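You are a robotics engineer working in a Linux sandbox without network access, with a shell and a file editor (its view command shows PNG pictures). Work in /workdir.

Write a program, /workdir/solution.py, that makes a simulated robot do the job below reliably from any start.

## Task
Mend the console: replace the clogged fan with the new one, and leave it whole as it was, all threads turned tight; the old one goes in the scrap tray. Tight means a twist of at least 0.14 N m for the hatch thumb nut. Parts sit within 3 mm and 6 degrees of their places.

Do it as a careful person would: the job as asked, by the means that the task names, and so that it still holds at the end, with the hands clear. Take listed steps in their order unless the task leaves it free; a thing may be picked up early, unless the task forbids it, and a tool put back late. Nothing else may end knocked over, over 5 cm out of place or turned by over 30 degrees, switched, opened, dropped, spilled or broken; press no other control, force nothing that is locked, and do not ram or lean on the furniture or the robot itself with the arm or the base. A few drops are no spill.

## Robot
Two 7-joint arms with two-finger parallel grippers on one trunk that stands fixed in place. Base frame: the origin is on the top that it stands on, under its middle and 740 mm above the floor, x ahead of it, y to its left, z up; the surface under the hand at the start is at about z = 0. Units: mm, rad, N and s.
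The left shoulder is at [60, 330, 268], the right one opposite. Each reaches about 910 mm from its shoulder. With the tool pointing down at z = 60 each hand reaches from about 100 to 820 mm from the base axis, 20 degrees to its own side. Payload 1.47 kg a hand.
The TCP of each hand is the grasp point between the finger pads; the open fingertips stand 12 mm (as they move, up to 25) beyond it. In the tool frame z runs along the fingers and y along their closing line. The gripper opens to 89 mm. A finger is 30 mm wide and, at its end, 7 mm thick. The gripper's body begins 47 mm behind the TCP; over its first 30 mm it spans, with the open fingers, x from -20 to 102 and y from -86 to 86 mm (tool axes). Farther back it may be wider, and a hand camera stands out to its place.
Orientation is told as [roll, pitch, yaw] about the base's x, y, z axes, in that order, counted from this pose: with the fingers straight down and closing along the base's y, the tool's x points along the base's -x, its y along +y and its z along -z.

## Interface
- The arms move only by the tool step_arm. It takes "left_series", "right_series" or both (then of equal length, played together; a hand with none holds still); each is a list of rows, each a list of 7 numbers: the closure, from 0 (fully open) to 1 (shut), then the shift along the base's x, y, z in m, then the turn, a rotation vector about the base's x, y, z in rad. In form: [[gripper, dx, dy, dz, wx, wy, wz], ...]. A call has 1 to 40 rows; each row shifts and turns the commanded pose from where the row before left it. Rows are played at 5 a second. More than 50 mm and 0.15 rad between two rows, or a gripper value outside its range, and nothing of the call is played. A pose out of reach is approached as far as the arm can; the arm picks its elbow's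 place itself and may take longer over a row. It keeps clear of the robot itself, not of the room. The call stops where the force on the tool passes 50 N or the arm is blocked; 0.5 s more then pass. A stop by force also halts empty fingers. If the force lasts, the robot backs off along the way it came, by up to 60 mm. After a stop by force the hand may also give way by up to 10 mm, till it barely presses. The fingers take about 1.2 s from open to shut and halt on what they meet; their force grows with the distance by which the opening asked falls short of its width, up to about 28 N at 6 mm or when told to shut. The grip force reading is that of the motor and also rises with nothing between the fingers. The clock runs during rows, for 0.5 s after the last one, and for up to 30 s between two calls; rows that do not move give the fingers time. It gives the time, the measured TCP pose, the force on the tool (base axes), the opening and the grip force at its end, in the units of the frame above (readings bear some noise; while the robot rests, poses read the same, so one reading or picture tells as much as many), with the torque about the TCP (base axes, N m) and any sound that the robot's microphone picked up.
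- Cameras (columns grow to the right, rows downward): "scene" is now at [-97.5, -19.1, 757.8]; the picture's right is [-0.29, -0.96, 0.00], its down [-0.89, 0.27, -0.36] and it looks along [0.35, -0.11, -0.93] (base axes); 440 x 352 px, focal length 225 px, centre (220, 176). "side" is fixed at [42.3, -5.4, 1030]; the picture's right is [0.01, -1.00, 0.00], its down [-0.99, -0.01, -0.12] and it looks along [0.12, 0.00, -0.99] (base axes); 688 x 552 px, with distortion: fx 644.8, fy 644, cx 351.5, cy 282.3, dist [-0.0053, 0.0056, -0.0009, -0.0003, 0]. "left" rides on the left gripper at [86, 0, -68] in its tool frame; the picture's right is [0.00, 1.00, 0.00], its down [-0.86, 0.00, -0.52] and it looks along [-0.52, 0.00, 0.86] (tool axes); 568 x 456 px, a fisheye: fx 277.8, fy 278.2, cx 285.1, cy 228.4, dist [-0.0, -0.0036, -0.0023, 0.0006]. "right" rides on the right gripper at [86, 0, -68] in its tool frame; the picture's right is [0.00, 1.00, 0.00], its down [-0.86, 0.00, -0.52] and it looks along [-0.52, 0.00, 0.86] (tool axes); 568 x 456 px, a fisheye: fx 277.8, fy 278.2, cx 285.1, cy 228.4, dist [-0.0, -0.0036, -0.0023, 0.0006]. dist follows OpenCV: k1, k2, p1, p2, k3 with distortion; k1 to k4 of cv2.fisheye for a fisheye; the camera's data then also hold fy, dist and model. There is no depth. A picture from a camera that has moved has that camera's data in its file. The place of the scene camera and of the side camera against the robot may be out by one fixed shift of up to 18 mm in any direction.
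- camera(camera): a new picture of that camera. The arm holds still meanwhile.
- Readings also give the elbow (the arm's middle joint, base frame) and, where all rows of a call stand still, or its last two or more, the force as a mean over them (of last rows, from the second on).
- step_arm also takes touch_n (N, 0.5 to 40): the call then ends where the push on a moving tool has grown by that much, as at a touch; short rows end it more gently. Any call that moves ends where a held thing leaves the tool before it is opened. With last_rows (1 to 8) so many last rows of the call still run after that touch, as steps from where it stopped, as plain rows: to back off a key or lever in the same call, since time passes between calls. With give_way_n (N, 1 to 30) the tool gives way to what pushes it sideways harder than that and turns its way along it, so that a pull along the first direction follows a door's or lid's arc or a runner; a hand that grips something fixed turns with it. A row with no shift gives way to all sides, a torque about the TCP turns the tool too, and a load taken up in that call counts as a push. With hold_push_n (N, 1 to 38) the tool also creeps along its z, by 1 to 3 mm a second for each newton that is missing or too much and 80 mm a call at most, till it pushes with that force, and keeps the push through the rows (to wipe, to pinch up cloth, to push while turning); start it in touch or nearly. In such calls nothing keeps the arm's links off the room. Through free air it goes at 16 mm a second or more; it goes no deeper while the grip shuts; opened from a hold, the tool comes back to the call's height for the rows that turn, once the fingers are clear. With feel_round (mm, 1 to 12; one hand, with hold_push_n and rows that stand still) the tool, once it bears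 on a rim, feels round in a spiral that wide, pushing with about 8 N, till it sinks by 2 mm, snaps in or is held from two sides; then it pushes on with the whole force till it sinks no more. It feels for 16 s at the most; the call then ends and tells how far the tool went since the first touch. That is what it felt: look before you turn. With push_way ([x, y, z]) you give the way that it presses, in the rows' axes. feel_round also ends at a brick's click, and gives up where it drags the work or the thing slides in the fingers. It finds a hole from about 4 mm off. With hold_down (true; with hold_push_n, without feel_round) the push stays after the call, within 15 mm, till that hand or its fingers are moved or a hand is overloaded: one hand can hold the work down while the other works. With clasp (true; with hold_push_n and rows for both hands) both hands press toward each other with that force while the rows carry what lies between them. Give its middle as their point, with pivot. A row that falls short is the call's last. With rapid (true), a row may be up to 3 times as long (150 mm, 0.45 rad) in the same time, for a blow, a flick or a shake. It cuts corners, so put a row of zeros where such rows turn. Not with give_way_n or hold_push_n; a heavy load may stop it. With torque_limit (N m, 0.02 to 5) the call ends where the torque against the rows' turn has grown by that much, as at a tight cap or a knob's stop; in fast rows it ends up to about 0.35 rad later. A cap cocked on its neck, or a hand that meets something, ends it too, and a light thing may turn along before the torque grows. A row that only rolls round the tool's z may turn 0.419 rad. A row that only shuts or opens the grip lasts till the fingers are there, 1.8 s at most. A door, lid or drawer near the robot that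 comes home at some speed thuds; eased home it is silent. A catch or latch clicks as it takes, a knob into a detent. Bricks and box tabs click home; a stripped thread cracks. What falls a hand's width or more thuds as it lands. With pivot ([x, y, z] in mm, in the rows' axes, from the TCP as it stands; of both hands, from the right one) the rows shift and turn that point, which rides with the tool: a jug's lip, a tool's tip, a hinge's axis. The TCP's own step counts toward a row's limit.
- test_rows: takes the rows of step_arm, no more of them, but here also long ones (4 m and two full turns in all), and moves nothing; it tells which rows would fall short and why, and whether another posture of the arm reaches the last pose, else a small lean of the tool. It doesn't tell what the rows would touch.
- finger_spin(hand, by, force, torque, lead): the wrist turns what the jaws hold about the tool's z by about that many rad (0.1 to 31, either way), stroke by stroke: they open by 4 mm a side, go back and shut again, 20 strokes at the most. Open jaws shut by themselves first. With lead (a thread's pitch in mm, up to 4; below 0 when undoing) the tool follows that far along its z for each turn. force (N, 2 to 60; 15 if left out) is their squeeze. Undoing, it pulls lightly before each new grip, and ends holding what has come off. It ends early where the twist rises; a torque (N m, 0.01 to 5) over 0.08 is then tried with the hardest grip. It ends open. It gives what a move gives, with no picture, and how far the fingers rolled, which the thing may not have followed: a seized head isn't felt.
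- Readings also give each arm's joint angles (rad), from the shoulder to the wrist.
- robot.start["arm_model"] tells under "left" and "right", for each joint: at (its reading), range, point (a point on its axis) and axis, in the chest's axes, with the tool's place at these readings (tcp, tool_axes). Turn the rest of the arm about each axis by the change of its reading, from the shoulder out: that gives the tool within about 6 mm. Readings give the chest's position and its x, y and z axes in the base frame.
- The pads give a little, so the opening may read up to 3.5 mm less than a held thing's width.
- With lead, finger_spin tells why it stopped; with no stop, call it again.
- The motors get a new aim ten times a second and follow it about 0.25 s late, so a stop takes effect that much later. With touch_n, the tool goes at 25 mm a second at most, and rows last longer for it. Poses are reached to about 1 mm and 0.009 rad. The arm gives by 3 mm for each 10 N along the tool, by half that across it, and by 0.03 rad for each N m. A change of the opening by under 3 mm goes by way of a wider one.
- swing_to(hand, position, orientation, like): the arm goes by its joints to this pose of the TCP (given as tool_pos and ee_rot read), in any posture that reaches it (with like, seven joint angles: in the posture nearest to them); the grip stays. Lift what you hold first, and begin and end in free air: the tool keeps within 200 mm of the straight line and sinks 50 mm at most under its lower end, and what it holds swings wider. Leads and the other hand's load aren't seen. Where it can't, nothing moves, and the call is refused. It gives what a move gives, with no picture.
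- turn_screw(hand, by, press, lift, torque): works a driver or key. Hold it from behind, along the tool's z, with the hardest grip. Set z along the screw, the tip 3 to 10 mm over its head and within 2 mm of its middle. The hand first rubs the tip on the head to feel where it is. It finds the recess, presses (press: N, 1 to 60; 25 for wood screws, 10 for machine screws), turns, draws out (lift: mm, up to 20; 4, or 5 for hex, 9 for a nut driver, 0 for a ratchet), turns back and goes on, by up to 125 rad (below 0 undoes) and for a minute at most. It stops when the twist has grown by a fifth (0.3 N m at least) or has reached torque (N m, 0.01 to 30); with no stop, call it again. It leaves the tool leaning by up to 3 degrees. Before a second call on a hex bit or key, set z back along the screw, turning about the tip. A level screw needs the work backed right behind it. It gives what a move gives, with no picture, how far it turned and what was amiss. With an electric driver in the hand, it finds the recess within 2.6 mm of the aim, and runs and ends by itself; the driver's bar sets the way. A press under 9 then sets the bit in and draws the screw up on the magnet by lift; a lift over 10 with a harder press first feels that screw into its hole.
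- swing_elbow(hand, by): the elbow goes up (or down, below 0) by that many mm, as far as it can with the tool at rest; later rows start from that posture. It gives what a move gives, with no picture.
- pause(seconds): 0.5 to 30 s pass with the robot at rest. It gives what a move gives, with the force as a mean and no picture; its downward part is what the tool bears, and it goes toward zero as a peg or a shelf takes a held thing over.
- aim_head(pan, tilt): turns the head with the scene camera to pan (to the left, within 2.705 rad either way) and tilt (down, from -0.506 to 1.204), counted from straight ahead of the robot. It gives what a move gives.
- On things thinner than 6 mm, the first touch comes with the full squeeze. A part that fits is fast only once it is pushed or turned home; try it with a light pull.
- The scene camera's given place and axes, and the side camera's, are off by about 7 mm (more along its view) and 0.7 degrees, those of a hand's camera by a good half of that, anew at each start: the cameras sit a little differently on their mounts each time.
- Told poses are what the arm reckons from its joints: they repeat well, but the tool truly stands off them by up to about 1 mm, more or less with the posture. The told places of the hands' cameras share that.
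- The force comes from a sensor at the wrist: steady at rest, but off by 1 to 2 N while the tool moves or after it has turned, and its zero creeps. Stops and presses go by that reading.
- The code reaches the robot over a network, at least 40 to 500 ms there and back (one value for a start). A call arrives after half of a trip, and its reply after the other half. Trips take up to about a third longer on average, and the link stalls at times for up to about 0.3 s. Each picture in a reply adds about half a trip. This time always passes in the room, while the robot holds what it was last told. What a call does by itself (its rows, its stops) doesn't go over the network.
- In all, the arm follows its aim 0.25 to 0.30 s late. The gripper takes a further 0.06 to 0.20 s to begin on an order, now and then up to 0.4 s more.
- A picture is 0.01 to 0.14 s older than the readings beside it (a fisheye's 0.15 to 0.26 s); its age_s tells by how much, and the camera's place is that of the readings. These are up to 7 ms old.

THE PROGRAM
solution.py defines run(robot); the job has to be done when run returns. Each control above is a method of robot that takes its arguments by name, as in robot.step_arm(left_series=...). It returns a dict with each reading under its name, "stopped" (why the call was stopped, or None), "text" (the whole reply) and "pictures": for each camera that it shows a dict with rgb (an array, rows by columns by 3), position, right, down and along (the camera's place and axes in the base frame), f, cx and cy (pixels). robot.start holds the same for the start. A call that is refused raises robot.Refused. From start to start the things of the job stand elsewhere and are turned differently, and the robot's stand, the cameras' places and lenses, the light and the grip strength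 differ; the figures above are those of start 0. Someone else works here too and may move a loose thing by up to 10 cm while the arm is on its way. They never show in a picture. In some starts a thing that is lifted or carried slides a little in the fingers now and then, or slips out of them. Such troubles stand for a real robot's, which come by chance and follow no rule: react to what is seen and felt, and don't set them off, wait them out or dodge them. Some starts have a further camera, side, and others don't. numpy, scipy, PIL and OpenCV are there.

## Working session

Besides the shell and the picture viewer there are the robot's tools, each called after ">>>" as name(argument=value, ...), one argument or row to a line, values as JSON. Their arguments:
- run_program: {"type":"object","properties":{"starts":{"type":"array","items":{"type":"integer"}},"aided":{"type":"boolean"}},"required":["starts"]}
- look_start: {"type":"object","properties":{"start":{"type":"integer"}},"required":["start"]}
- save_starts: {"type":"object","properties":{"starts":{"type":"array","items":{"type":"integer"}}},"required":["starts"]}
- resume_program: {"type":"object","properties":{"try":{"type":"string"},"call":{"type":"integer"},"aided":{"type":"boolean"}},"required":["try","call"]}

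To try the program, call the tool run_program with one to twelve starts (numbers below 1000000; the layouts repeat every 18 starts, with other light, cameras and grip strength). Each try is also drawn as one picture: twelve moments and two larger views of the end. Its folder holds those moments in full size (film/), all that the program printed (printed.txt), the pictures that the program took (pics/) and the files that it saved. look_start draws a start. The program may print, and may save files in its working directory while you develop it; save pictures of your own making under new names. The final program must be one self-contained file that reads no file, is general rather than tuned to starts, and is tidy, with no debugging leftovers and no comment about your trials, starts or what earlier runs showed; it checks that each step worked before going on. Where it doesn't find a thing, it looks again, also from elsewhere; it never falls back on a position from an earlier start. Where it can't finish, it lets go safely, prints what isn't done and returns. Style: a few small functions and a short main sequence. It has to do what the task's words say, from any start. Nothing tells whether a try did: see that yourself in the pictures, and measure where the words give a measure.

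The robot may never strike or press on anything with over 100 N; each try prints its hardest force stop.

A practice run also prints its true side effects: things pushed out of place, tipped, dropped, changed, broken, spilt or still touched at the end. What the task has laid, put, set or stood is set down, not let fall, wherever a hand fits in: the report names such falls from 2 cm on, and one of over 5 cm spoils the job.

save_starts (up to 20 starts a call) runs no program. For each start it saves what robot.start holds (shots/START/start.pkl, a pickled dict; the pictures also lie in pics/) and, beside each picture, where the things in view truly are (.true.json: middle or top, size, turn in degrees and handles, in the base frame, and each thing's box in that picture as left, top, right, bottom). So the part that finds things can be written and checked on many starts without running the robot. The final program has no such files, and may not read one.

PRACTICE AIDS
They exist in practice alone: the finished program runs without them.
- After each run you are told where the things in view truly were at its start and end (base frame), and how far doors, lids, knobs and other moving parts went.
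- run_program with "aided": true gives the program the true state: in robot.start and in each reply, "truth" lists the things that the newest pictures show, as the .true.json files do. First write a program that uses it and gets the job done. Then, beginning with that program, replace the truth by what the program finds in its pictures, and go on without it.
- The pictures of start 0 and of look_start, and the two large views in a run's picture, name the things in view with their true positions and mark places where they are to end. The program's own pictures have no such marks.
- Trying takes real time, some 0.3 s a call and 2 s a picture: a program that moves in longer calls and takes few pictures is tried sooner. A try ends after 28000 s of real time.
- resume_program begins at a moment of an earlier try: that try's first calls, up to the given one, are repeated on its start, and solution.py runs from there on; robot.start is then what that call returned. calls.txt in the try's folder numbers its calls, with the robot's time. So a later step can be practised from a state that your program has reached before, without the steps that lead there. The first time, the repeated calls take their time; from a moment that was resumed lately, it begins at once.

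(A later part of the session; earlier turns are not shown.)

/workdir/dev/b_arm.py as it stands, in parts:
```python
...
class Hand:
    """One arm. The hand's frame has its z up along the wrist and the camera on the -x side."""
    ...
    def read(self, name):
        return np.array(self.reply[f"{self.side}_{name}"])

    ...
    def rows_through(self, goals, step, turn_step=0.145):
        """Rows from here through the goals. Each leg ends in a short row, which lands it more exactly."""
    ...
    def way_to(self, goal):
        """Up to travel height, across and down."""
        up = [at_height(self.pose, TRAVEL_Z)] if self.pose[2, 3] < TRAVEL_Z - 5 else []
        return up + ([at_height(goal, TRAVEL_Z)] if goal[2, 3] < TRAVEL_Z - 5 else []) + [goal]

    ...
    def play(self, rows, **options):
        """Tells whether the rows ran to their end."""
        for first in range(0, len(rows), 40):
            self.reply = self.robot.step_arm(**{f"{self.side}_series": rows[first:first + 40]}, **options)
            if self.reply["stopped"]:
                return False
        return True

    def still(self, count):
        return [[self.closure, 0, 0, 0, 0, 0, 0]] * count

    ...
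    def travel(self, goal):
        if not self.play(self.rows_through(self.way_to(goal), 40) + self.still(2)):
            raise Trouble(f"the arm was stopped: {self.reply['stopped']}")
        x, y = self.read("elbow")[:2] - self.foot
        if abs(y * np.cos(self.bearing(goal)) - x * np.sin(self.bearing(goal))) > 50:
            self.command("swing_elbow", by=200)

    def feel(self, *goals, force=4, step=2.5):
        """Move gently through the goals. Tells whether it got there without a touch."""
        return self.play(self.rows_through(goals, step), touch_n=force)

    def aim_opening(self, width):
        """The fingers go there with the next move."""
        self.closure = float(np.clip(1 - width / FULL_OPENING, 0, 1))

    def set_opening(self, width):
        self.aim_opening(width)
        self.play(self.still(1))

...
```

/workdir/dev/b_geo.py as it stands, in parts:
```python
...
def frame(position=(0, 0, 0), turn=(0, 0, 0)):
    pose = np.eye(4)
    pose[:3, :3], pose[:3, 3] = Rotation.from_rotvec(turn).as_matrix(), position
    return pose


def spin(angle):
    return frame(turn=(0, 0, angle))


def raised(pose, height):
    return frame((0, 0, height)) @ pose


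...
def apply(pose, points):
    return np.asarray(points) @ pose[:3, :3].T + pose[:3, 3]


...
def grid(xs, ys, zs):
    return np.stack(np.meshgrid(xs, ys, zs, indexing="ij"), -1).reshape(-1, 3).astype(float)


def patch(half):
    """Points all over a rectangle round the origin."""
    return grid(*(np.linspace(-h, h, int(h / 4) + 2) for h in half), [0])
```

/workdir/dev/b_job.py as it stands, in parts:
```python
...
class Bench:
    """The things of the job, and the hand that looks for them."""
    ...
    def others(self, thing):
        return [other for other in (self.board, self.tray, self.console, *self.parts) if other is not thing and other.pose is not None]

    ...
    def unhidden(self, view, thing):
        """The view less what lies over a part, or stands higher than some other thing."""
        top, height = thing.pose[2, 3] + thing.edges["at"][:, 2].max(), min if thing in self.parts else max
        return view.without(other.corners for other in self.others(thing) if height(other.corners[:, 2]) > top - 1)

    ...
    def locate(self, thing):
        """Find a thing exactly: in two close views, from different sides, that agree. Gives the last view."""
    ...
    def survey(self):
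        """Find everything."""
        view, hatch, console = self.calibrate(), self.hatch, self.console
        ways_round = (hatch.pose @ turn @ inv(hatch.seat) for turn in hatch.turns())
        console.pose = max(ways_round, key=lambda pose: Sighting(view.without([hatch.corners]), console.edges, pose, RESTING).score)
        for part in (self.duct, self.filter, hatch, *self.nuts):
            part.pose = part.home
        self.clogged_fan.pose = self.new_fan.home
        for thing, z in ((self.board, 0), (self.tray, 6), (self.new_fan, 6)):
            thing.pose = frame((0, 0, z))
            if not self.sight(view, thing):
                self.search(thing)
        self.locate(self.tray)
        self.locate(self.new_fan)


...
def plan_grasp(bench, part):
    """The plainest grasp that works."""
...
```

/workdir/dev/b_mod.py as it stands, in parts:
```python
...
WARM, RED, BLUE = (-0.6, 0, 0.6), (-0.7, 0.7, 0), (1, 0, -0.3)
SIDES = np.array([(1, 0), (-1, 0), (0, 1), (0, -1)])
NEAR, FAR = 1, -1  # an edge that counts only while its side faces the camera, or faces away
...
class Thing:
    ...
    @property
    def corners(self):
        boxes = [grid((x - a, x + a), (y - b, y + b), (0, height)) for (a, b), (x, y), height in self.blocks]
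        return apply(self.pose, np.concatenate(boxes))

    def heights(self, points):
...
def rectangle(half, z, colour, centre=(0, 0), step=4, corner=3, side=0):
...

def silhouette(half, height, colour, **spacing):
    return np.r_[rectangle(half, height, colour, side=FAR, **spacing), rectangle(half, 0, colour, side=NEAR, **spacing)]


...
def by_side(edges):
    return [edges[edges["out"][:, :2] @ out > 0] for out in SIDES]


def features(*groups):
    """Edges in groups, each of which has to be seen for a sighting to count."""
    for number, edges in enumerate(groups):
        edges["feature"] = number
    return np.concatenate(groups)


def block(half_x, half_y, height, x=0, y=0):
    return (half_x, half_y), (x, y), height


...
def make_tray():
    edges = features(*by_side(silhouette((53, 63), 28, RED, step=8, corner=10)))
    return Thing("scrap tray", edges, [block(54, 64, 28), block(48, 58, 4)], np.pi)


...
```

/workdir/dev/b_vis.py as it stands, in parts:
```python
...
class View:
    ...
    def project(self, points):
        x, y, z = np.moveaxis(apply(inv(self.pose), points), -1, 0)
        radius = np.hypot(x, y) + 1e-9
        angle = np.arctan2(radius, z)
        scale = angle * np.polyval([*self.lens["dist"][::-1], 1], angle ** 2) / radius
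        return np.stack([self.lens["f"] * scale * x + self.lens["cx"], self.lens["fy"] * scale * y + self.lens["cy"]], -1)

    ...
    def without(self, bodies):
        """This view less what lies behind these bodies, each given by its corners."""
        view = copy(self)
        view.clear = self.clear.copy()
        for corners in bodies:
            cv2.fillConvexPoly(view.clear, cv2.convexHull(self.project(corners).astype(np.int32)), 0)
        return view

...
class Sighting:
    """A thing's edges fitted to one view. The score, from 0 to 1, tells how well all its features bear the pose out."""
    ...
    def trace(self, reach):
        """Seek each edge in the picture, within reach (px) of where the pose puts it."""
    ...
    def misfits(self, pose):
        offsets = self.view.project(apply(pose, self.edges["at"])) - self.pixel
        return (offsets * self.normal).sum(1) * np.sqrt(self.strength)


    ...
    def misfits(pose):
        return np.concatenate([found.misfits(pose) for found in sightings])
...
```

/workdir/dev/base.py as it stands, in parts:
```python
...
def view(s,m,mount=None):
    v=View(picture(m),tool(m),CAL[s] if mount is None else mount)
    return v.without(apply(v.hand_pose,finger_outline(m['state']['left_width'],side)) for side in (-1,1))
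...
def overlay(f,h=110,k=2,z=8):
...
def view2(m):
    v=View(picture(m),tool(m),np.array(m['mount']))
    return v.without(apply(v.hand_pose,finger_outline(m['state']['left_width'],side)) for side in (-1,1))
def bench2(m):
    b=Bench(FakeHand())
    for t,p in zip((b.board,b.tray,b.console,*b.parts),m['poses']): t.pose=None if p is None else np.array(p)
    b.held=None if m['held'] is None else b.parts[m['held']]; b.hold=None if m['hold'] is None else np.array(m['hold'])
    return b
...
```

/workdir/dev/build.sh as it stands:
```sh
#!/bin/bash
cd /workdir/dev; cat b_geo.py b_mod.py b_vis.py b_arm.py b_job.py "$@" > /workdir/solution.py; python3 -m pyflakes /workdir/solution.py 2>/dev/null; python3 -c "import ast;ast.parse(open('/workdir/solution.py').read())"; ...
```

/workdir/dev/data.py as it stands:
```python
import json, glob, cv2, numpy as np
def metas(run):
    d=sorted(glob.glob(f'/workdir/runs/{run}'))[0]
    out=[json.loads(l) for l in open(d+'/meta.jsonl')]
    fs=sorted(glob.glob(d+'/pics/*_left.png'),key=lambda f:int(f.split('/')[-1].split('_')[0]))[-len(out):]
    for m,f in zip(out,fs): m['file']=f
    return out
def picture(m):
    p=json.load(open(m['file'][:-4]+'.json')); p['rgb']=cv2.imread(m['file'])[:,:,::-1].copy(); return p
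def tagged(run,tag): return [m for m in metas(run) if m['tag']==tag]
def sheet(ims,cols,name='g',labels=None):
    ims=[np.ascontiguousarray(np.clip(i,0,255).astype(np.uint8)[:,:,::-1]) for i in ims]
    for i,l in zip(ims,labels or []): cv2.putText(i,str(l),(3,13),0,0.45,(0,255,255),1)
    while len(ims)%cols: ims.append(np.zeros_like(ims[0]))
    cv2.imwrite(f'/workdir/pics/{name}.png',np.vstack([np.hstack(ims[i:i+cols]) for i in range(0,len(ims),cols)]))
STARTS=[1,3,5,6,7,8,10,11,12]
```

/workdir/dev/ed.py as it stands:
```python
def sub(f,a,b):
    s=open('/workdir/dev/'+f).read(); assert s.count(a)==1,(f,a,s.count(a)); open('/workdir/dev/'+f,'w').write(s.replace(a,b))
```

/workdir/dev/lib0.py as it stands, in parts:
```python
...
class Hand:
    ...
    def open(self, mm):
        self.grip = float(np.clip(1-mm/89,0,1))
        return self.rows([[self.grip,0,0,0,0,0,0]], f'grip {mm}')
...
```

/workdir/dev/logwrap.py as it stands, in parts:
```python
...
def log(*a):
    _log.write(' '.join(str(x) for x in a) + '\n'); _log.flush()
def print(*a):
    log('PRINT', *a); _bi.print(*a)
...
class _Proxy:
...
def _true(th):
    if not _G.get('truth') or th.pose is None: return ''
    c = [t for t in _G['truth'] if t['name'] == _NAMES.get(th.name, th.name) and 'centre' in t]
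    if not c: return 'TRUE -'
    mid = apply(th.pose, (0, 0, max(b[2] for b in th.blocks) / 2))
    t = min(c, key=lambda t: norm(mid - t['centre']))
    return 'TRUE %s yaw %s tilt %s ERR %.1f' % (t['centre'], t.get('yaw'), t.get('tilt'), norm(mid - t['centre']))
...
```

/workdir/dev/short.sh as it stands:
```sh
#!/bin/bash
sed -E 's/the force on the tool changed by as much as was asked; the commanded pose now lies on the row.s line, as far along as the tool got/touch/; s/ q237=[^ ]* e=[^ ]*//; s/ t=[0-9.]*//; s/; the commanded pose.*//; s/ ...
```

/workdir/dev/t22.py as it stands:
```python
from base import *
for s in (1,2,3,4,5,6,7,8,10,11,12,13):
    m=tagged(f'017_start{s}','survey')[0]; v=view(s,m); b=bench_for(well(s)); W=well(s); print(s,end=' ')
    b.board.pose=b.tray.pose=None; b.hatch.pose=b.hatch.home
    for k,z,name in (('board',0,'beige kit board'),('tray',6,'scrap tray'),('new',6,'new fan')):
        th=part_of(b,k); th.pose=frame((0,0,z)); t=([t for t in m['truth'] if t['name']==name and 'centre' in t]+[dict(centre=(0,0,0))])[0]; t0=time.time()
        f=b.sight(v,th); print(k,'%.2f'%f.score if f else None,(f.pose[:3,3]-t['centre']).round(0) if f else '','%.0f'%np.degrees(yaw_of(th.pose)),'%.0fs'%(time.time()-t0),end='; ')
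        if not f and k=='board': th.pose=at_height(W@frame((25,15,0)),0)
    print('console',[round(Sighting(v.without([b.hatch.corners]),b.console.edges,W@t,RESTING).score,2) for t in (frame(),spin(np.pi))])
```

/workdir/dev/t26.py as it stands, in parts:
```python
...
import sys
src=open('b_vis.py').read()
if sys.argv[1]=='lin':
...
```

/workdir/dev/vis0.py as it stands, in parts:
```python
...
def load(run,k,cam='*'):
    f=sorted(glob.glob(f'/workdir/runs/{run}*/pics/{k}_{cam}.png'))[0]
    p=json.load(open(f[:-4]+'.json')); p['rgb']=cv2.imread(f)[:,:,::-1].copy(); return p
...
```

```bash
cd /workdir/dev; cat > t32.py <<'E'
from base import *
ims=[];labels=[]
for s in (28,29,27):
    ms=metas(f'020_start{s}')
    idx=[i for i,m in enumerate(ms) if m['tag']=='put_in_place hatch']
    held=[i for i in idx if ms[i]['held'] is not None][-1]
    for i in (held,idx[-1]):
        m=ms[i]; v=view2(m); b=bench2(m)
        if b.held: b.held.pose=v.hand_pose@b.hold
        b.console.pose=np.array(ms[held]['poses'][2])
        f=Sighting(b.unhidden(v,b.console),b.console.edges,b.console.pose,np.full(6,1e-3)); f.trace(3)
        mm=-f.misfits(f.pose)/np.sqrt(f.strength+1e-9); e=f.edges
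        print(s,i,round(f.score,2),{(g,tuple(o.tolist())):(int(ok.sum()),round(float(np.median(mm[ok])),2)) for g in range(4) for o in SIDES if (ok:=(e['feature']==g)&(e['out'][:,:2]@o>.7)).any()})
        ims.append(overlay(f,None,1.4))
sheet(ims[:4],2)
E
python3 t32.py
```

```text
28 103 0.41 {(3, (1, 0)): (15, 0.0), (3, (-1, 0)): (13, 0.0), (3, (0, 1)): (14, -0.05), (3, (0, -1)): (4, -0.18)}
28 105 0.78 {(1, (1, 0)): (3, 1.4), (1, (-1, 0)): (4, -0.24), (1, (0, 1)): (7, -0.74), (2, (1, 0)): (4, -0.39), (2, (-1, 0)): (6, -0.01), (2, (0, 1)): (16, 0.13), (3, (1, 0)): (20, -0.21), (3, (-1, 0)): (22, 0.18), (3, (0, 1)): (7, 0.12)}
29 308 0.48 {(1, (1, 0)): (3, 1.41), (1, (-1, 0)): (4, -0.39), (1, (0, 1)): (7, 1.41), (2, (1, 0)): (5, -0.11), (2, (-1, 0)): (6, -0.7), (2, (0, 1)): (16, -0.08), (3, (1, 0)): (20, 0.0), (3, (-1, 0)): (18, 0.0)}
29 310 0.76 {(1, (1, 0)): (4, -0.94), (1, (-1, 0)): (5, -0.69), (1, (0, 1)): (7, -0.82), (2, (1, 0)): (6, 0.12), (2, (-1, 0)): (7, -0.61), (2, (0, 1)): (16, 2.99), (3, (1, 0)): (20, 0.52), (3, (-1, 0)): (21, -0.6), (3, (0, 1)): (7, 0.04)}
27 272 0.82 {(1, (1, 0)): (2, 1.28), (1, (-1, 0)): (4, -0.12), (1, (0, 1)): (7, -0.25), (2, (1, 0)): (6, -0.36), (2, (-1, 0)): (6, -0.42), (2, (0, 1)): (16, 0.3), (3, (1, 0)): (18, -0.06), (3, (-1, 0)): (18, -0.0)}
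27 274 0.75 {(1, (1, 0)): (4, -0.94), (1, (-1, 0)): (6, -0.33), (1, (0, 1)): (7, -0.21), (2, (1, 0)): (6, -0.28), (2, (-1, 0)): (7, -0.28), (2, (0, 1)): (16, 0.63), (3, (1, 0)): (21, -0.17), (3, (-1, 0)): (20, -0.07), (3, (0, 1)): (7, 0.33)}
```

View /workdir/pics/g.png

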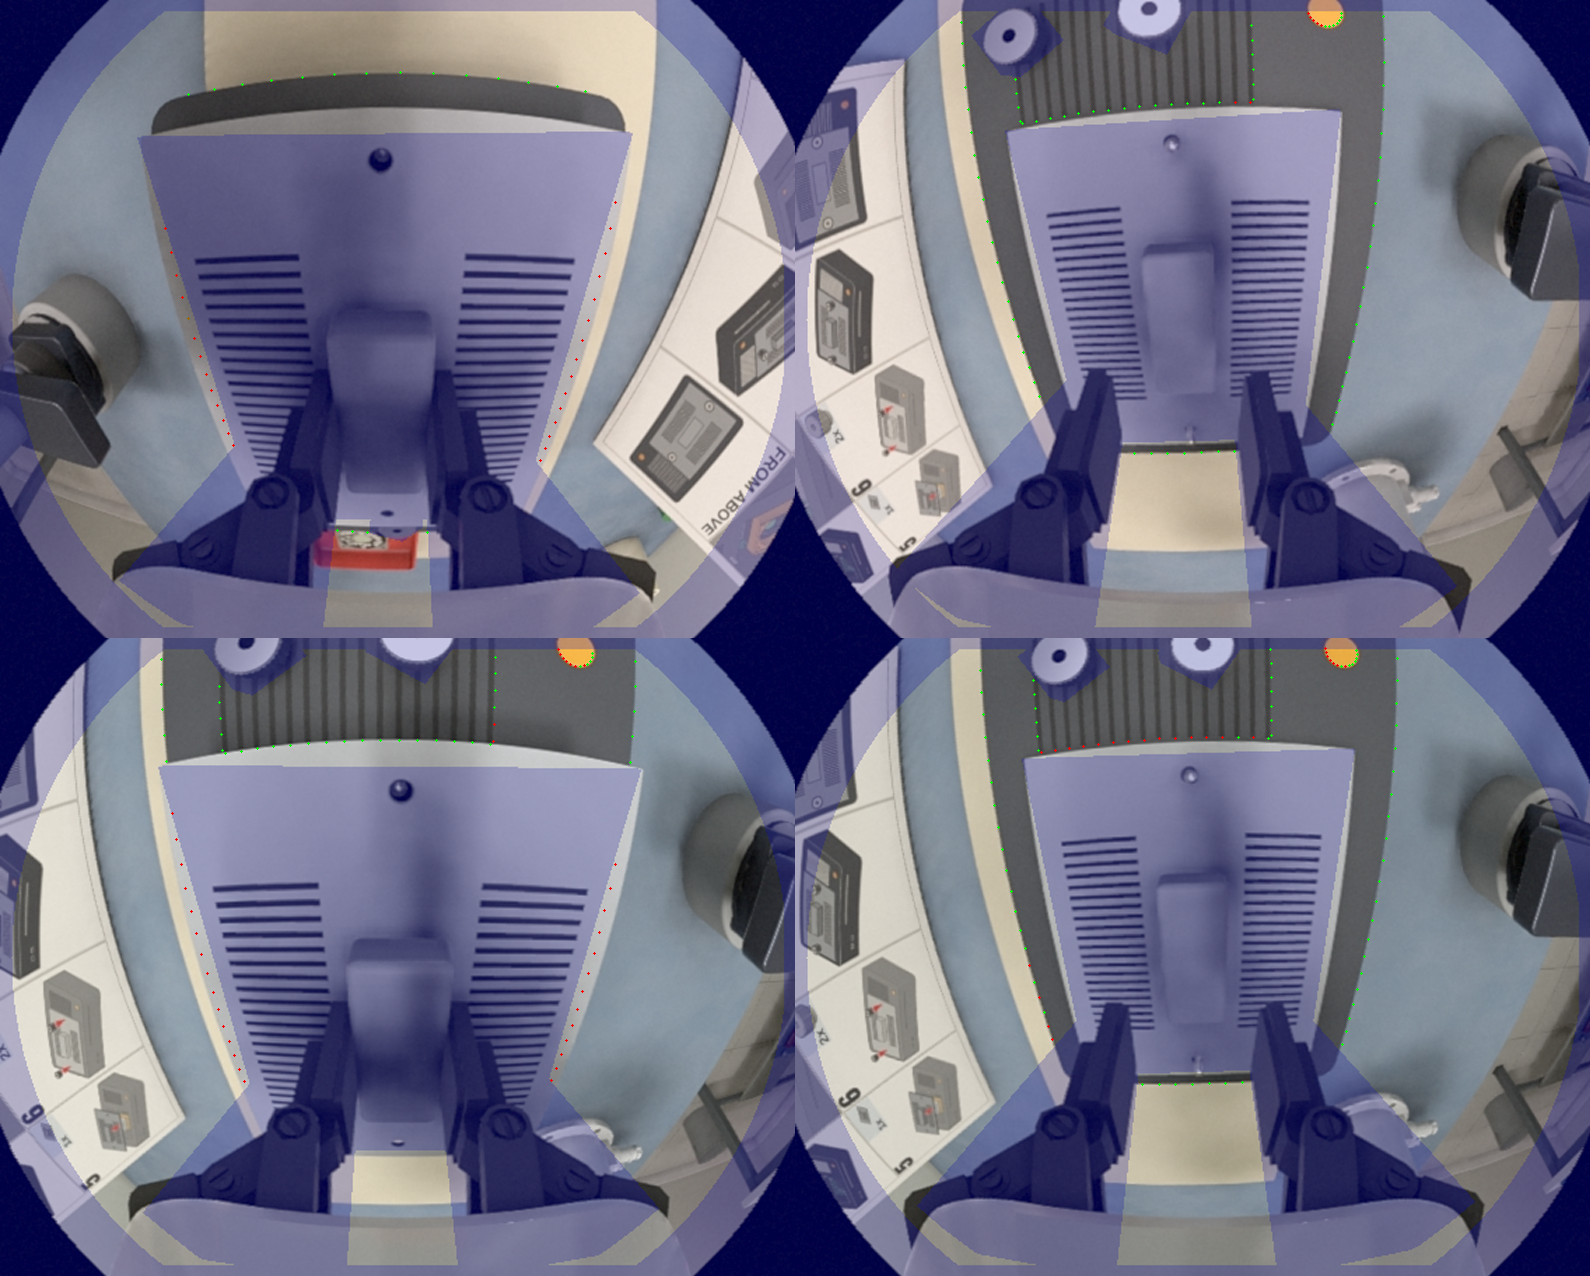

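```bash
cd /workdir/dev; python3 - <<'E'
from ed import sub
sub('b_mod.py','''    def corners(self):
        boxes = [grid((x - a, x + a), (y - b, y + b), (0, height)) for (a, b), (x, y), height in self.blocks]
        return apply(self.pose, np.concatenate(boxes))
''','''    def hull(self):
        """Points all round it, a little outside."""
        boxes = [patch(np.add(half, 2)) + (*centre, z) for half, centre, height in self.blocks for z in (0, height)]
        return apply(self.pose, np.concatenate(boxes))
''')
sub('b_mod.py','''    edges = features(*by_side(silhouette((53, 63), 28, RED, step=8, corner=10)))
    return Thing("scrap tray", edges, [block(54, 64, 28), block(48, 58, 4)], np.pi)''','''    outside = np.r_[rectangle((55, 65), 27.3, RED, (0, 0), 8, 10, FAR), rectangle((54, 64), 0, RED, (0, 0), 8, 10, NEAR)]
    return Thing("scrap tray", features(*by_side(outside)), [block(55, 65, 28), block(49, 59, 4)], np.pi)''')
sub('b_mod.py','''def silhouette(half, height, colour, **spacing):
    return np.r_[rectangle(half, height, colour, side=FAR, **spacing), rectangle(half, 0, colour, side=NEAR, **spacing)]''','''def silhouette(half, height, colour):
    return np.r_[rectangle(half, height, colour, side=FAR), rectangle(half, 0, colour, side=NEAR)]''')
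sub('b_job.py','view.without(other.corners for other in self.others(thing) if height(other.corners[:, 2]) > top - 1)','view.without(other.hull for other in self.others(thing) if height(other.hull[:, 2]) > top - 1)')
sub('b_job.py','[hatch.corners]','[hatch.hull]')
sub('t22.py','hatch.corners','hatch.hull')
sub('b_vis.py','''each given by its corners."""''','''each given by points all round it."""''')
sub('b_vis.py','''        for corners in bodies:
            cv2.fillConvexPoly(view.clear, cv2.convexHull(self.project(corners).astype(np.int32)), 0)''','''        for points in bodies:
            cv2.fillConvexPoly(view.clear, cv2.convexHull(self.project(points).astype(np.int32)), 0)''')
E
python3 t32.py; python3 - <<'E'
import json,glob
for s in range(18):
    f=glob.glob(f'/workdir/shots/{s}/pics/*scene*.true.json')
    if not f: print(s,'-'); continue
    t=json.load(open(f[0])); t=t if isinstance(t,list) else t.get('things',t)
    print(s,[(x['name'],x.get('centre') or x.get('top')) for x in t if x['name'] in('scrap tray','mug')][:3])
E
```

```text
28 103 0.0 {(3, (0, 1)): (14, -0.11), (3, (0, -1)): (3, -0.31)}
28 105 0.79 {(1, (1, 0)): (3, 1.4), (1, (-1, 0)): (4, -0.21), (1, (0, 1)): (7, -0.73), (2, (1, 0)): (3, -0.27), (2, (-1, 0)): (6, -0.01), (3, (1, 0)): (20, -0.18), (3, (-1, 0)): (22, 0.19), (3, (0, 1)): (7, 0.11)}
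29 308 0.0 {(1, (1, 0)): (3, 1.63), (1, (-1, 0)): (4, -1.04), (1, (0, 1)): (7, 1.15), (2, (1, 0)): (4, -0.02), (2, (-1, 0)): (5, -1.18), (3, (1, 0)): (4, -0.4), (3, (-1, 0)): (4, -0.6)}
29 310 0.36 {(1, (1, 0)): (4, -0.86), (1, (-1, 0)): (5, -0.84), (1, (0, 1)): (7, -0.91), (2, (1, 0)): (5, 0.1), (2, (-1, 0)): (7, -0.74), (3, (1, 0)): (20, 0.51), (3, (-1, 0)): (21, -0.64), (3, (0, 1)): (7, 0.1)}
27 272 0.0 {(1, (1, 0)): (2, 1.38), (1, (-1, 0)): (4, -0.31), (1, (0, 1)): (7, -0.46), (2, (1, 0)): (6, -0.22), (2, (-1, 0)): (6, -0.6), (2, (0, 1)): (6, 0.38), (3, (1, 0)): (4, -0.34), (3, (-1, 0)): (5, -0.06)}
27 274 0.89 {(1, (1, 0)): (4, -0.94), (1, (-1, 0)): (6, -0.31), (1, (0, 1)): (7, -0.19), (2, (1, 0)): (6, -0.24), (2, (-1, 0)): (7, -0.28), (3, (1, 0)): (21, -0.15), (3, (-1, 0)): (20, -0.07), (3, (0, 1)): (7, 0.31)}
0 [('scrap tray', [207.0, -225.0, 10.0]), ('scrap tray', [207.0, -225.0, 20.0])]
1 [('scrap tray', [257.0, -175.0, 10.0]), ('scrap tray', [257.0, -175.0, 20.0]), ('mug', [630.0, -350.0, 48.0])]
2 [('scrap tray', [257.0, -275.0, 10.0]), ('scrap tray', [257.0, -275.0, 20.0]), ('mug', [630.0, -450.0, 48.0])]
3 [('scrap tray', [207.0, -225.0, 10.0]), ('scrap tray', [207.0, -225.0, 20.0])]
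4 [('scrap tray', [257.0, -225.0, 10.0]), ('scrap tray', [257.0, -225.0, 20.0])]
5 [('scrap tray', [257.0, -275.0, 10.0]), ('scrap tray', [257.0, -275.0, 20.0]), ('mug', [630.0, -450.0, 48.0])]
6 [('scrap tray', [257.0, -125.0, 10.0]), ('scrap tray', [257.0, -125.0, 20.0]), ('mug', [630.0, -300.0, 48.0])]
7 [('scrap tray', [257.0, -275.0, 10.0]), ('scrap tray', [257.0, -275.0, 20.0])]
8 [('scrap tray', [257.0, -225.0, 10.0]), ('scrap tray', [257.0, -225.0, 20.0]), ('mug', [630.0, -400.0, 48.0])]
9 [('scrap tray', [257.0, -275.0, 10.0]), ('scrap tray', [257.0, -275.0, 20.0])]
10 [('scrap tray', [207.0, -225.0, 10.0]), ('scrap tray', [207.0, -225.0, 20.0])]
11 [('scrap tray', [207.0, -225.0, 10.0]), ('scrap tray', [207.0, -225.0, 20.0]), ('mug', [580.0, -400.0, 48.0])]
12 [('scrap tray', [257.0, -175.0, 10.0]), ('scrap tray', [257.0, -175.0, 20.0])]
13 [('scrap tray', [257.0, -275.0, 10.0]), ('scrap tray', [257.0, -275.0, 20.0]), ('mug', [630.0, -450.0, 48.0])]
14 [('scrap tray', [207.0, -225.0, 10.0]), ('scrap tray', [207.0, -225.0, 20.0])]
15 [('scrap tray', [207.0, -225.0, 10.0]), ('scrap tray', [207.0, -225.0, 20.0])]
16 [('scrap tray', [207.0, -225.0, 10.0]), ('scrap tray', [207.0, -225.0, 20.0]), ('mug', [580.0, -400.0, 48.0])]
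17 [('scrap tray', [207.0, -225.0, 10.0]), ('scrap tray', [207.0, -225.0, 20.0]), ('mug', [580.0, -400.0, 48.0])]
```

View /workdir/runs/020_start28/film.png

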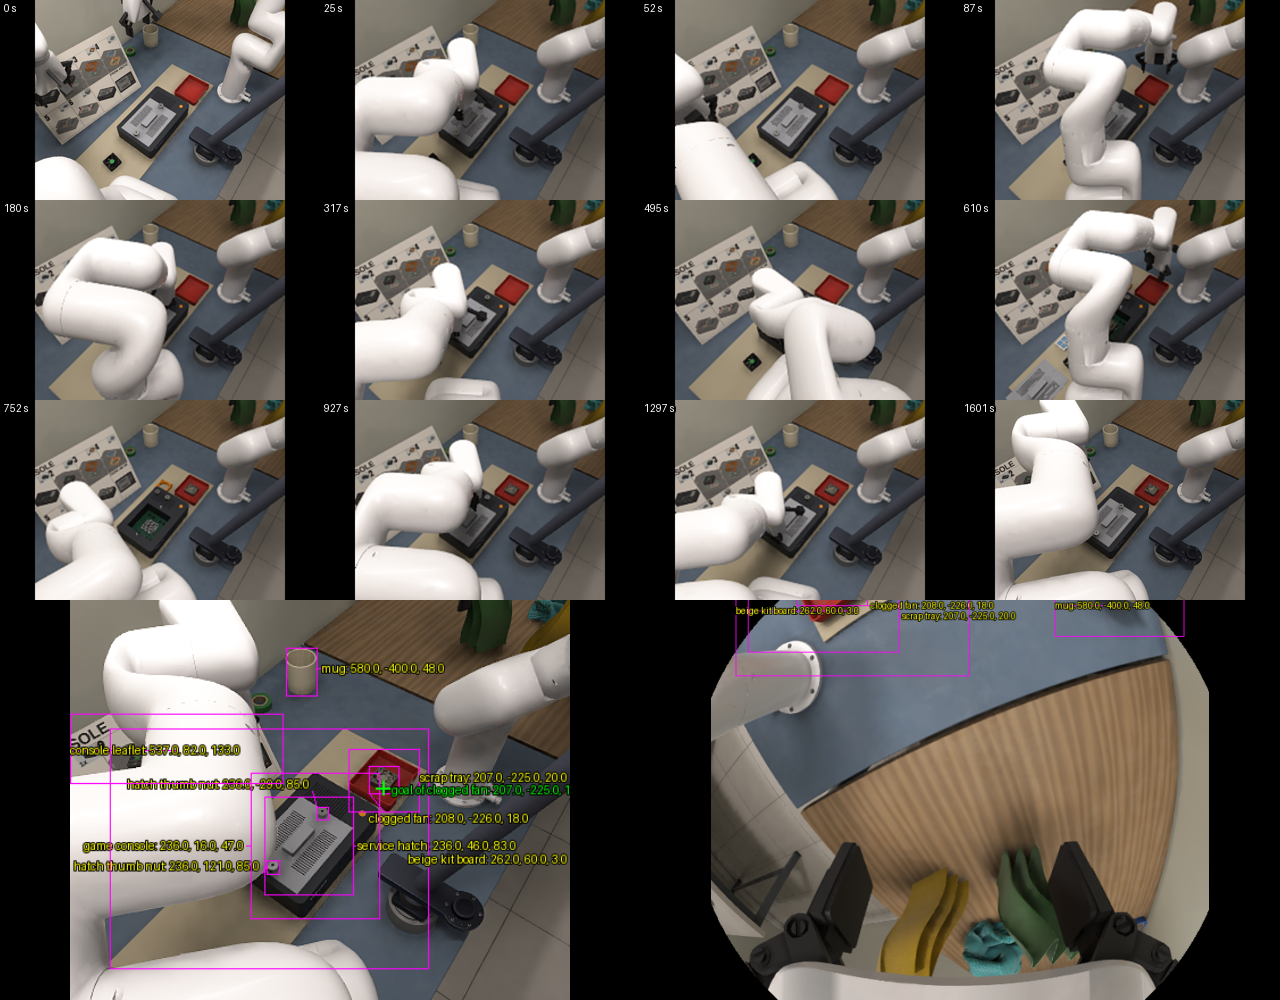

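```bash
cd /workdir/dev; cat > exp1.py <<'E'


def run(robot):
    robot = _Proxy(robot)
    right, left = Hand(robot, "right"), Hand(robot, "left")
    left.travel(frame((300, -50, 200), (0, 0, 2.0)))
    for bearing, r, z in ((-0.785, 297, 300), (-0.785, 420, 400), (-1.3, 300, 400), (-1.57, 300, 400), (-2.0, 300, 400), (-2.4, 300, 400), (-1.57, 420, 400)):
        right.travel(frame((60 + r * np.cos(bearing), -330 + r * np.sin(bearing), z), (0, 0, bearing + np.pi)))
        robot._r.camera(camera="right")
        rows = []
        for x, y, zz in ((207, -225, 35), (207, -225, 220), (180, -250, 35)):
            s = ''
            for roll in np.arange(-2.5, 2.6, 0.5):
                g = frame((x, y, zz)); g = g @ spin(left.bearing(g) + np.pi + roll)
                rep = robot._r.test_rows(left_series=left.rows_through(left.way_to(g), 80, 0.3))
                s += '+' if 'every row is in reach' in rep['text'] else '.'
            rows.append(s)
        print(bearing, r, z, rows, right.read('joint angles').round(1).tolist(), right.read('elbow').tolist())
    bench = Bench(left)
    bench.survey()
    nut = bench.nuts[0]
    bench.locate(nut)
    left.aim_opening(34)
    grasp = raised(plan_grasp(bench, nut), 2.5) @ spin(1.5)
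    left.travel(raised(grasp, 30)); left.feel(grasp, force=5, step=4)
    for limit, step in ((0.1, 0.05), (0.2, 0.05), (0.25, 0.02), (0.25, 0.1), (0.5, 0.05)):
        left.set_opening(0); left.play(left.still(3))
        left.play([[1, 0, 0, 0, 0, 0, -step]] * int(0.6 / step), torque_limit=limit)
        left.play(left.still(3))
        left.set_opening(34)
        left.feel(grasp)
        robot.camera(camera="left"); log(_true(nut))
    left.travel(raised(grasp, 60))
E
./build.sh logwrap.py exp1.py
```

```text
1033 /workdir/solution.py
```

>>> run_program(
  starts=[33],
  aided=true,
)

```text
start 33: the program ran to its end; ended at 231 s after 316 calls; force stops 0; side effects: none; picture: runs/021_start33/film.png
truly, at the start (base frame, mm): new fan middle [147.0, 224.0, 14.0], turned 177.0 degrees; service hatch middle [237.0, 45.0, 83.0], turned -90.0 degrees; hatch thumb nut middle [237.0, 120.0, 85.0], turned -90.0 degrees; hatch thumb nut middle [237.0, -30.0, 85.0], turned -90.0 degrees; scrap tray top [207.0, -225.0, 10.0], turned -90.0 degrees; game console middle [237.0, 15.0, 47.0], turned -90.0 degrees; console leaflet middle [540.0, 169.0, 133.0], turned -97.0 degrees; scrap tray middle [207.0, -225.0, 20.0], turned -90.0 degrees; beige kit board middle [262.0, 60.0, 3.0], turned -90.0 degrees; insulating tape middle [610.0, -260.0, 10.0], turned -90.0 degrees; mug middle [580.0, -400.0, 48.0], turned -50.0 degrees
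truly, at the end (base frame, mm): new fan middle [147.0, 224.0, 14.0], turned 177.0 degrees; service hatch middle [237.0, 45.0, 83.0], turned -90.0 degrees; hatch thumb nut middle [237.0, 120.0, 85.0], turned -90.0 degrees; hatch thumb nut middle [237.0, -30.0, 85.0], turned -114.0 degrees; scrap tray top [207.0, -225.0, 10.0], turned -90.0 degrees; game console middle [237.0, 15.0, 47.0], turned -90.0 degrees; beige kit board middle [262.0, 60.0, 3.0], turned -90.0 degrees; scrap tray middle [207.0, -225.0, 20.0], turned -90.0 degrees; console leaflet middle [540.0, 169.0, 133.0], turned -97.0 degrees
-0.785 297 300 ['+..++++++++', '+......++++', '...........'] [-0.5, -0.6, -0.2, 2.4, -0.1, 1.4, 0.1] [-63.9, -277.1, 532.9]
-0.785 420 400 ['+..++++++++', '+.....+++++', '...........'] [-0.5, -0.2, -0.3, 1.7, -0.0, 1.6, 0.0] [51.9, -343.0, 565.1]
-1.3 300 400 ['.+.....+...', '..........+', '...........'] [-0.9, -0.6, -0.3, 2.1, -0.1, 1.7, 0.2] [-26.1, -243.1, 539.1]
-1.57 300 400 ['...........', '...........', '...........'] [-1.2, -0.6, -0.2, 2.1, -0.1, 1.7, 0.2] [6.0, -224.1, 541.1]
-2.0 300 400 ['...........', '...........', '...........'] [-1.6, -0.6, -0.3, 2.1, -0.1, 1.7, 0.2] [49.9, -208.0, 539.0]
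-2.4 300 400 ['...........', '...........', '...........'] [-2.0, -0.6, -0.3, 2.1, -0.2, 1.7, 0.2] [95.0, -212.0, 539.1]
-1.57 420 400 ['+++..++++++', '..+..+..+++', '...........'] [-1.6, -0.2, 0.0, 1.7, 0.0, 1.6, -0.0] [61.1, -332.0, 566.0]
```

```bash
cd /workdir/runs/021_start33; ../../dev/short.sh log.txt | grep -v -E '^#[0-9]+ PIC|test every row|> merge|first_workable' | tail -75 | cut -c1-220; ls pics | head -20; cd ../../dev; python3 - <<'E'
import glob,cv2
from data import sheet
fs=sorted(glob.glob('/workdir/runs/021_start33/pics/*_right.png'))[-7:]
sheet([cv2.resize(cv2.imread(f)[:,:,::-1],None,fx=.7,fy=.7) for f in fs],4)
E
```

```text
PRINT -2.4 300 400 ['...........', '...........', '...........'] [-2.0, -0.6, -0.3, 2.1, -0.2, 1.7, 0.2] [95.0, -212.0, 539.1]
#13 r 11r c0.00 d=[221.6,-216.8,0.1]  p=[60.1,-749.4,399.6] r=[0.002,-0.003,1.571] F=[-0.1,-0.6,0.1] T=[0.18,0.0,0.06] w=88.8
PRINT -1.57 420 400 ['+++..++++++', '..+..+..+++', '...........'] [-1.6, -0.2, 0.0, 1.7, 0.0, 1.6, -0.0] [61.1, -332.0, 566.0]
#14 l 11r c0.00 d=[15.1,148.8,98.7]  p=[315.5,100.1,299.6] r=[0.002,-0.002,-3.138] F=[-0.5,-0.4,-0.4] T=[0.06,-0.08,0.01] w=88.8
   > sight hatch 0.97 [229.7 44.7 67.7] yaw -89.6 tilt 0.2 3.7s
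#16 l 11r c0.00 d=[-85.8,-55.4,-11.9]  p=[229.6,45.1,288.4] r=[-0.002,-0.005,2.105] F=[-0.1,-0.4,-0.2] T=[0.06,-0.04,0.0] w=88.8
   > sight hatch 0.97 [233.4 51.7 66.6] yaw -89.8 tilt 0.3 0.2s
#18 l 17r c0.00 d=[3.8,6.6,-126.8]  p=[234.8,52.4,161.7] r=[-0.002,0.005,0.129] F=[-0.5,0.0,0.0] T=[0.0,-0.09,0.01] w=88.8
#19 l swing_elbow {'by': 200} p=[233.8,52.6,161.6] r=[0.0,0.005,0.131] F=[-0.2,0.1,-0.1] T=[-0.01,-0.05,0.01] w=88.8 | left hand out of reach, approached as far as the arm can: row 1
   > sight hatch 0.88 [244.0 45.8 66.8] yaw -89.7 tilt 0.3 0.2s
#21 l 17r c0.00 d=[10.2,-76.8,0.2]  p=[244.0,-24.7,161.9] r=[0.002,-0.005,2.042] F=[-0.6,-0.4,-0.3] T=[0.07,-0.11,0.0] w=88.8
   > sight hatch 0.97 [233.9 51.1 67.2] yaw -89.8 tilt 0.4 0.2s
#23 l 7r c0.00 d=[-10.1,145.8,0.3]  p=[233.8,121.2,161.9] r=[-0.004,0.004,2.267] F=[-0.4,-0.5,-0.3] T=[0.08,-0.09,0.0] w=88.8
   > sight hatch 0.97 [233.2 50.7 66.4] yaw -89.8 tilt 0.2 0.0s
#25 l 16r c0.00 d=[-0.6,-70.5,-0.5]  p=[233.8,51.1,161.8] r=[0.009,-0.002,-2.157] F=[-0.4,-0.2,-0.3] T=[0.04,-0.07,0.01] w=88.8
   > sight hatch 0.97 [233.1 39.3 66.8] yaw -89.8 tilt 0.3 0.2s
   > fit_mount [0.6 -1.2 -9.8] yaw 0.2 tilt 0.3 res 0.11 0.1s
   > sight board 0.92 [261.9 59.1 -0.0] yaw -0.1 tilt 0.0 4.5s
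   > sight scrap tray 0.96 [217.0 -215.9 6.0] yaw -90.0 tilt 0.0 0.7s
   > sight new fan 0.95 [148.2 222.5 7.8] yaw -3.3 tilt 1.1 10.0s
#27 l 15r c0.00 d=[-16.8,-267.0,-26.8]  p=[216.7,-215.9,135.1] r=[-0.001,0.0,2.454] F=[-0.4,-0.3,-0.1] T=[0.06,-0.08,0.01] w=88.8
   > sight scrap tray 0.95 [206.6 -225.2 6.0] yaw 0.0 tilt 0.0 0.6s
#29 l 12r c0.00 d=[-10.1,-9.3,-0.1]  p=[208.8,-223.8,135.8] r=[-0.004,0.004,1.43] F=[-0.6,-0.2,-0.1] T=[0.04,-0.1,0.01] w=88.8 | left hand out of reach, approached as far as the arm can: row 9 (row 9: the arm would meet 
#30 l swing_elbow {'by': 200} p=[208.6,-223.9,135.9] r=[-0.005,0.004,1.431] F=[-0.6,0.1,-0.1] T=[-0.01,-0.1,0.01] w=88.8 | left hand out of reach, approached as far as the arm can: row 1
   > sight scrap tray 0.95 [207.1 -225.1 5.9] yaw -0.0 tilt 0.0 0.0s
   > locate scrap tray [206.9 -225.2 5.9] yaw 0.0 tilt 0.0 TRUE [207.0, -225.0, 20.0] yaw -90.0 tilt 0 ERR 0.2 0.7s
#32 l 14r c0.00 d=[62.9,410.6,-0.9]  p=[271.4,187.4,134.5] r=[-0.002,-0.003,2.857] F=[-0.7,-0.5,-0.2] T=[0.08,-0.12,0.01] w=88.8
   > sight new fan 0.95 [147.6 223.8 6.8] yaw -3.1 tilt 0.4 0.0s
#34 l 12r c0.00 d=[-112.1,-93.1,0.5]  p=[159.8,94.7,135.7] r=[0.002,0.0,1.663] F=[-0.5,-0.2,-0.3] T=[0.03,-0.08,0.0] w=88.8
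   > sight new fan 0.90 [147.1 223.8 6.3] yaw -3.3 tilt 0.2 0.0s
   > locate new fan [147.0 224.0 5.9] yaw -3.3 tilt 0.0 TRUE [147.0, 224.0, 14.0] yaw 177.0 tilt 0 ERR 0.6 0.1s
#36 l 10r c0.00 d=[77.3,-124.6,26.3]  p=[237.1,-29.3,162.0] r=[0.0,0.004,2.626] F=[-0.3,-0.2,0.0] T=[0.04,-0.06,0.0] w=88.8
   > sight thumb nut 0.83 [237.5 -30.1 76.9] yaw 88.2 tilt 0.0 0.0s
#38 l 12r c0.00 d=[0.4,-0.8,-0.1]  p=[236.8,-30.5,161.9] r=[0.002,-0.005,1.428] F=[-0.4,-0.2,-0.1] T=[0.04,-0.07,0.0] w=88.8
   > sight thumb nut 0.96 [237.0 -30.3 76.9] yaw 91.1 tilt 0.0 0.0s
   > locate thumb nut [237.1 -29.8 77.0] yaw 89.8 tilt 0.0 TRUE [237.0, -30.0, 85.0] yaw -90.0 tilt 0 ERR 0.5 0.1s
   > plan_grasp [237.1 -29.8 103.5] yaw 29.8 tilt 0.0 roll -1.51 0.0s
#41 l 8r c0.62 d=[0.3,0.7,-25.9]  p=[237.2,-30.0,135.8] r=[-0.003,0.002,2.021] F=[-0.4,-0.5,-0.3] T=[0.07,-0.08,0.0] w=33.6
#42 l 9r c0.62 d=[-0.1,0.2,-29.8] {'touch_n': 5} p=[237.6,-30.2,105.9] r=[0.003,-0.002,2.021] F=[-0.1,0.3,0.5] T=[-0.06,-0.02,0.0] w=33.6
#43 l 1r c1.00 d=[0.0,0.0,0.0]  p=[237.3,-30.3,105.8] r=[0.003,-0.002,2.019] F=[-0.5,-0.1,0.3] T=[-0.03,0.04,-0.01] w=22.1
#44 l 3r c1.00 d=[0.0,0.0,0.0]  p=[237.3,-30.3,105.8] r=[0.003,-0.002,2.019] F=[-0.7,0.0,0.4] T=[-0.04,0.02,-0.01] w=22.1
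#45 l 11r c1.00 d=[0.0,0.0,0.0] {'torque_limit': 0.1} p=[237.2,-30.4,105.8] r=[0.003,-0.002,1.988] F=[-0.2,-0.1,0.1] T=[0.02,-0.02,-0.06] w=22.1 | stopped in row 3: the torque grew by the amount asked
#46 l 3r c1.00 d=[0.0,0.0,0.0]  p=[237.2,-30.4,105.8] r=[0.003,-0.002,1.99] F=[-0.1,0.0,0.1] T=[0.02,-0.03,-0.02] w=22.1
#47 l 1r c0.62 d=[0.0,0.0,0.0]  p=[237.2,-30.3,105.8] r=[0.003,-0.002,1.99] F=[-0.1,-0.2,-0.1] T=[0.02,-0.02,0.0] w=33.9
#48 l 1r c0.62 d=[-0.1,0.5,0.2] {'touch_n': 4} p=[237.2,-30.4,105.7] r=[0.003,-0.002,2.02] F=[0.1,0.2,-0.4] T=[-0.03,0.01,-0.01] w=33.9
TRUE [237.0, -30.0, 85.0] yaw -92.0 tilt 0 ERR 0.5
#50 l 1r c1.00 d=[0.0,0.0,0.0]  p=[236.9,-29.3,105.9] r=[0.005,-0.002,2.018] F=[-1.9,-0.4,-0.1] T=[-0.01,0.0,-0.02] w=22.1
#51 l 3r c1.00 d=[0.0,0.0,0.0]  p=[236.9,-29.3,105.9] r=[0.005,-0.002,2.018] F=[-2.3,-0.4,-0.1] T=[-0.02,0.02,-0.01] w=22.1
#52 l 11r c1.00 d=[0.0,0.0,0.0] {'torque_limit': 0.2} p=[237.1,-29.3,105.9] r=[0.003,-0.003,1.619] F=[0.8,-0.2,0.2] T=[0.05,0.05,-0.08] w=21.3 | stopped in row 9: the torque grew by the amount asked
#53 l 3r c1.00 d=[0.0,0.0,0.0]  p=[237.1,-29.3,105.9] r=[0.004,-0.003,1.623] F=[-0.1,-0.4,0.1] T=[-0.02,0.05,-0.02] w=21.3
#54 l 1r c0.62 d=[0.0,0.0,0.0]  p=[237.1,-29.3,105.8] r=[0.004,-0.003,1.623] F=[0.0,-0.3,0.1] T=[0.04,-0.01,0.0] w=34.4
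#55 l 3r c0.62 d=[-0.0,-0.5,0.2] {'touch_n': 4} p=[237.3,-30.4,105.6] r=[0.0,-0.002,2.027] F=[0.2,-0.1,0.0] T=[0.01,0.04,-0.01] w=34.4
TRUE [237.0, -30.0, 85.0] yaw -102.0 tilt 0 ERR 0.5
#57 l 1r c1.00 d=[0.0,0.0,0.0]  p=[237.2,-30.6,106.6] r=[0.0,-0.002,2.025] F=[0.2,0.1,0.2] T=[0.01,0.01,0.01] w=21.6
#58 l 3r c1.00 d=[0.0,0.0,0.0]  p=[237.2,-30.6,106.6] r=[0.0,-0.002,2.025] F=[0.4,0.0,0.5] T=[0.02,0.0,0.03] w=21.6
#59 l 30r c1.00 d=[0.0,0.0,0.0] {'torque_limit': 0.25} p=[237.1,-30.6,106.6] r=[0.0,-0.002,1.962] F=[0.5,0.1,0.3] T=[0.04,-0.03,-0.04] w=21.6 | stopped in row 4: the torque grew by the amount asked
#60 l 3r c1.00 d=[0.0,0.0,0.0]  p=[237.1,-30.6,106.6] r=[0.0,-0.002,1.964] F=[0.1,-0.1,0.1] T=[-0.01,0.08,-0.01] w=21.6
#61 l 1r c0.62 d=[0.0,0.0,0.0]  p=[237.2,-30.6,106.6] r=[0.0,-0.002,1.964] F=[0.1,0.1,0.1] T=[-0.02,0.02,0.0] w=33.6
#62 l 1r c0.62 d=[-0.1,0.8,-0.6] {'touch_n': 4} p=[237.4,-29.9,105.1] r=[0.0,-0.004,2.021] F=[-0.3,0.3,-0.6] T=[-0.04,-0.03,0.0] w=33.6
TRUE [237.0, -30.0, 85.0] yaw -106.0 tilt 0 ERR 0.5
#64 l 1r c1.00 d=[0.0,0.0,0.0]  p=[237.0,-29.7,106.3] r=[0.002,-0.004,2.02] F=[-2.2,-0.5,0.0] T=[-0.05,-0.05,0.0] w=21.6
#65 l 3r c1.00 d=[0.0,0.0,0.0]  p=[237.0,-29.7,106.3] r=[0.0,-0.002,2.021] F=[-2.5,-0.7,0.0] T=[-0.09,0.03,0.04] w=21.6
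#66 l 5r c1.00 d=[0.0,0.0,0.0] {'torque_limit': 0.25} p=[237.0,-29.6,106.3] r=[0.0,-0.002,1.958] F=[-0.9,-0.5,0.3] T=[0.03,-0.01,-0.19] w=21.3 | stopped in row 3: the torque grew by the amount asked
#67 l 3r c1.00 d=[0.0,0.0,0.0]  p=[237.0,-29.6,106.3] r=[0.002,-0.002,1.964] F=[-0.4,0.1,0.4] T=[-0.02,0.03,0.0] w=21.3
#68 l 1r c0.62 d=[0.0,0.0,0.0]  p=[237.0,-29.6,106.2] r=[0.002,-0.002,1.964] F=[-0.2,-0.2,0.3] T=[0.03,-0.03,-0.01] w=34.4
#69 l 1r c0.62 d=[0.1,-0.2,-0.2] {'touch_n': 4} p=[237.0,-29.6,106.2] r=[0.002,-0.002,2.024] F=[0.2,0.1,-0.1] T=[-0.02,0.03,0.01] w=34.4
TRUE [237.0, -30.0, 85.0] yaw -113.0 tilt 0 ERR 0.5
#71 l 1r c1.00 d=[0.0,0.0,0.0]  p=[237.0,-29.6,106.2] r=[0.002,-0.002,2.023] F=[0.0,0.1,0.4] T=[-0.07,0.17,-0.08] w=21.6
#72 l 3r c1.00 d=[0.0,0.0,0.0]  p=[237.0,-29.6,106.2] r=[0.002,-0.002,2.021] F=[-0.5,-0.1,0.2] T=[0.03,-0.02,-0.14] w=21.6
#73 l 11r c1.00 d=[0.0,0.0,0.0] {'torque_limit': 0.5} p=[237.1,-29.5,106.1] r=[0.0,-0.002,1.476] F=[-0.1,0.0,0.1] T=[0.02,-0.03,0.08] w=21.6
#74 l 3r c1.00 d=[0.0,0.0,0.0]  p=[237.1,-29.5,106.1] r=[0.0,-0.002,1.475] F=[-0.5,-0.5,0.1] T=[0.04,-0.09,-0.12] w=21.6
#75 l 1r c0.62 d=[0.0,0.0,0.0]  p=[237.1,-29.5,106.0] r=[0.0,-0.002,1.475] F=[-0.1,-0.2,0.2] T=[0.03,-0.01,0.0] w=33.6
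#76 l 4r c0.62 d=[-0.0,-0.3,0.0] {'touch_n': 4} p=[237.0,-30.7,106.0] r=[-0.003,0.0,2.018] F=[0.5,0.0,-0.1] T=[-0.01,0.07,0.01] w=33.6
TRUE [237.0, -30.0, 85.0] yaw -114.0 tilt 0 ERR 0.5
#78 l 6r c0.62 d=[0.1,0.9,60.0]  p=[237.3,-29.5,165.9] r=[-0.003,0.0,2.018] F=[0.1,0.0,-0.1] T=[0.0,0.02,0.0] w=33.6
000_left.json
000_left.png
000_right.json
000_right.png
000_scene.json
000_scene.png
000_side.json
000_side.png
005_right.json
005_right.png
042_right.json
042_right.png
081_right.json
081_right.png
119_right.json
119_right.png
158_right.json
158_right.png
196_right.json
196_right.png
```

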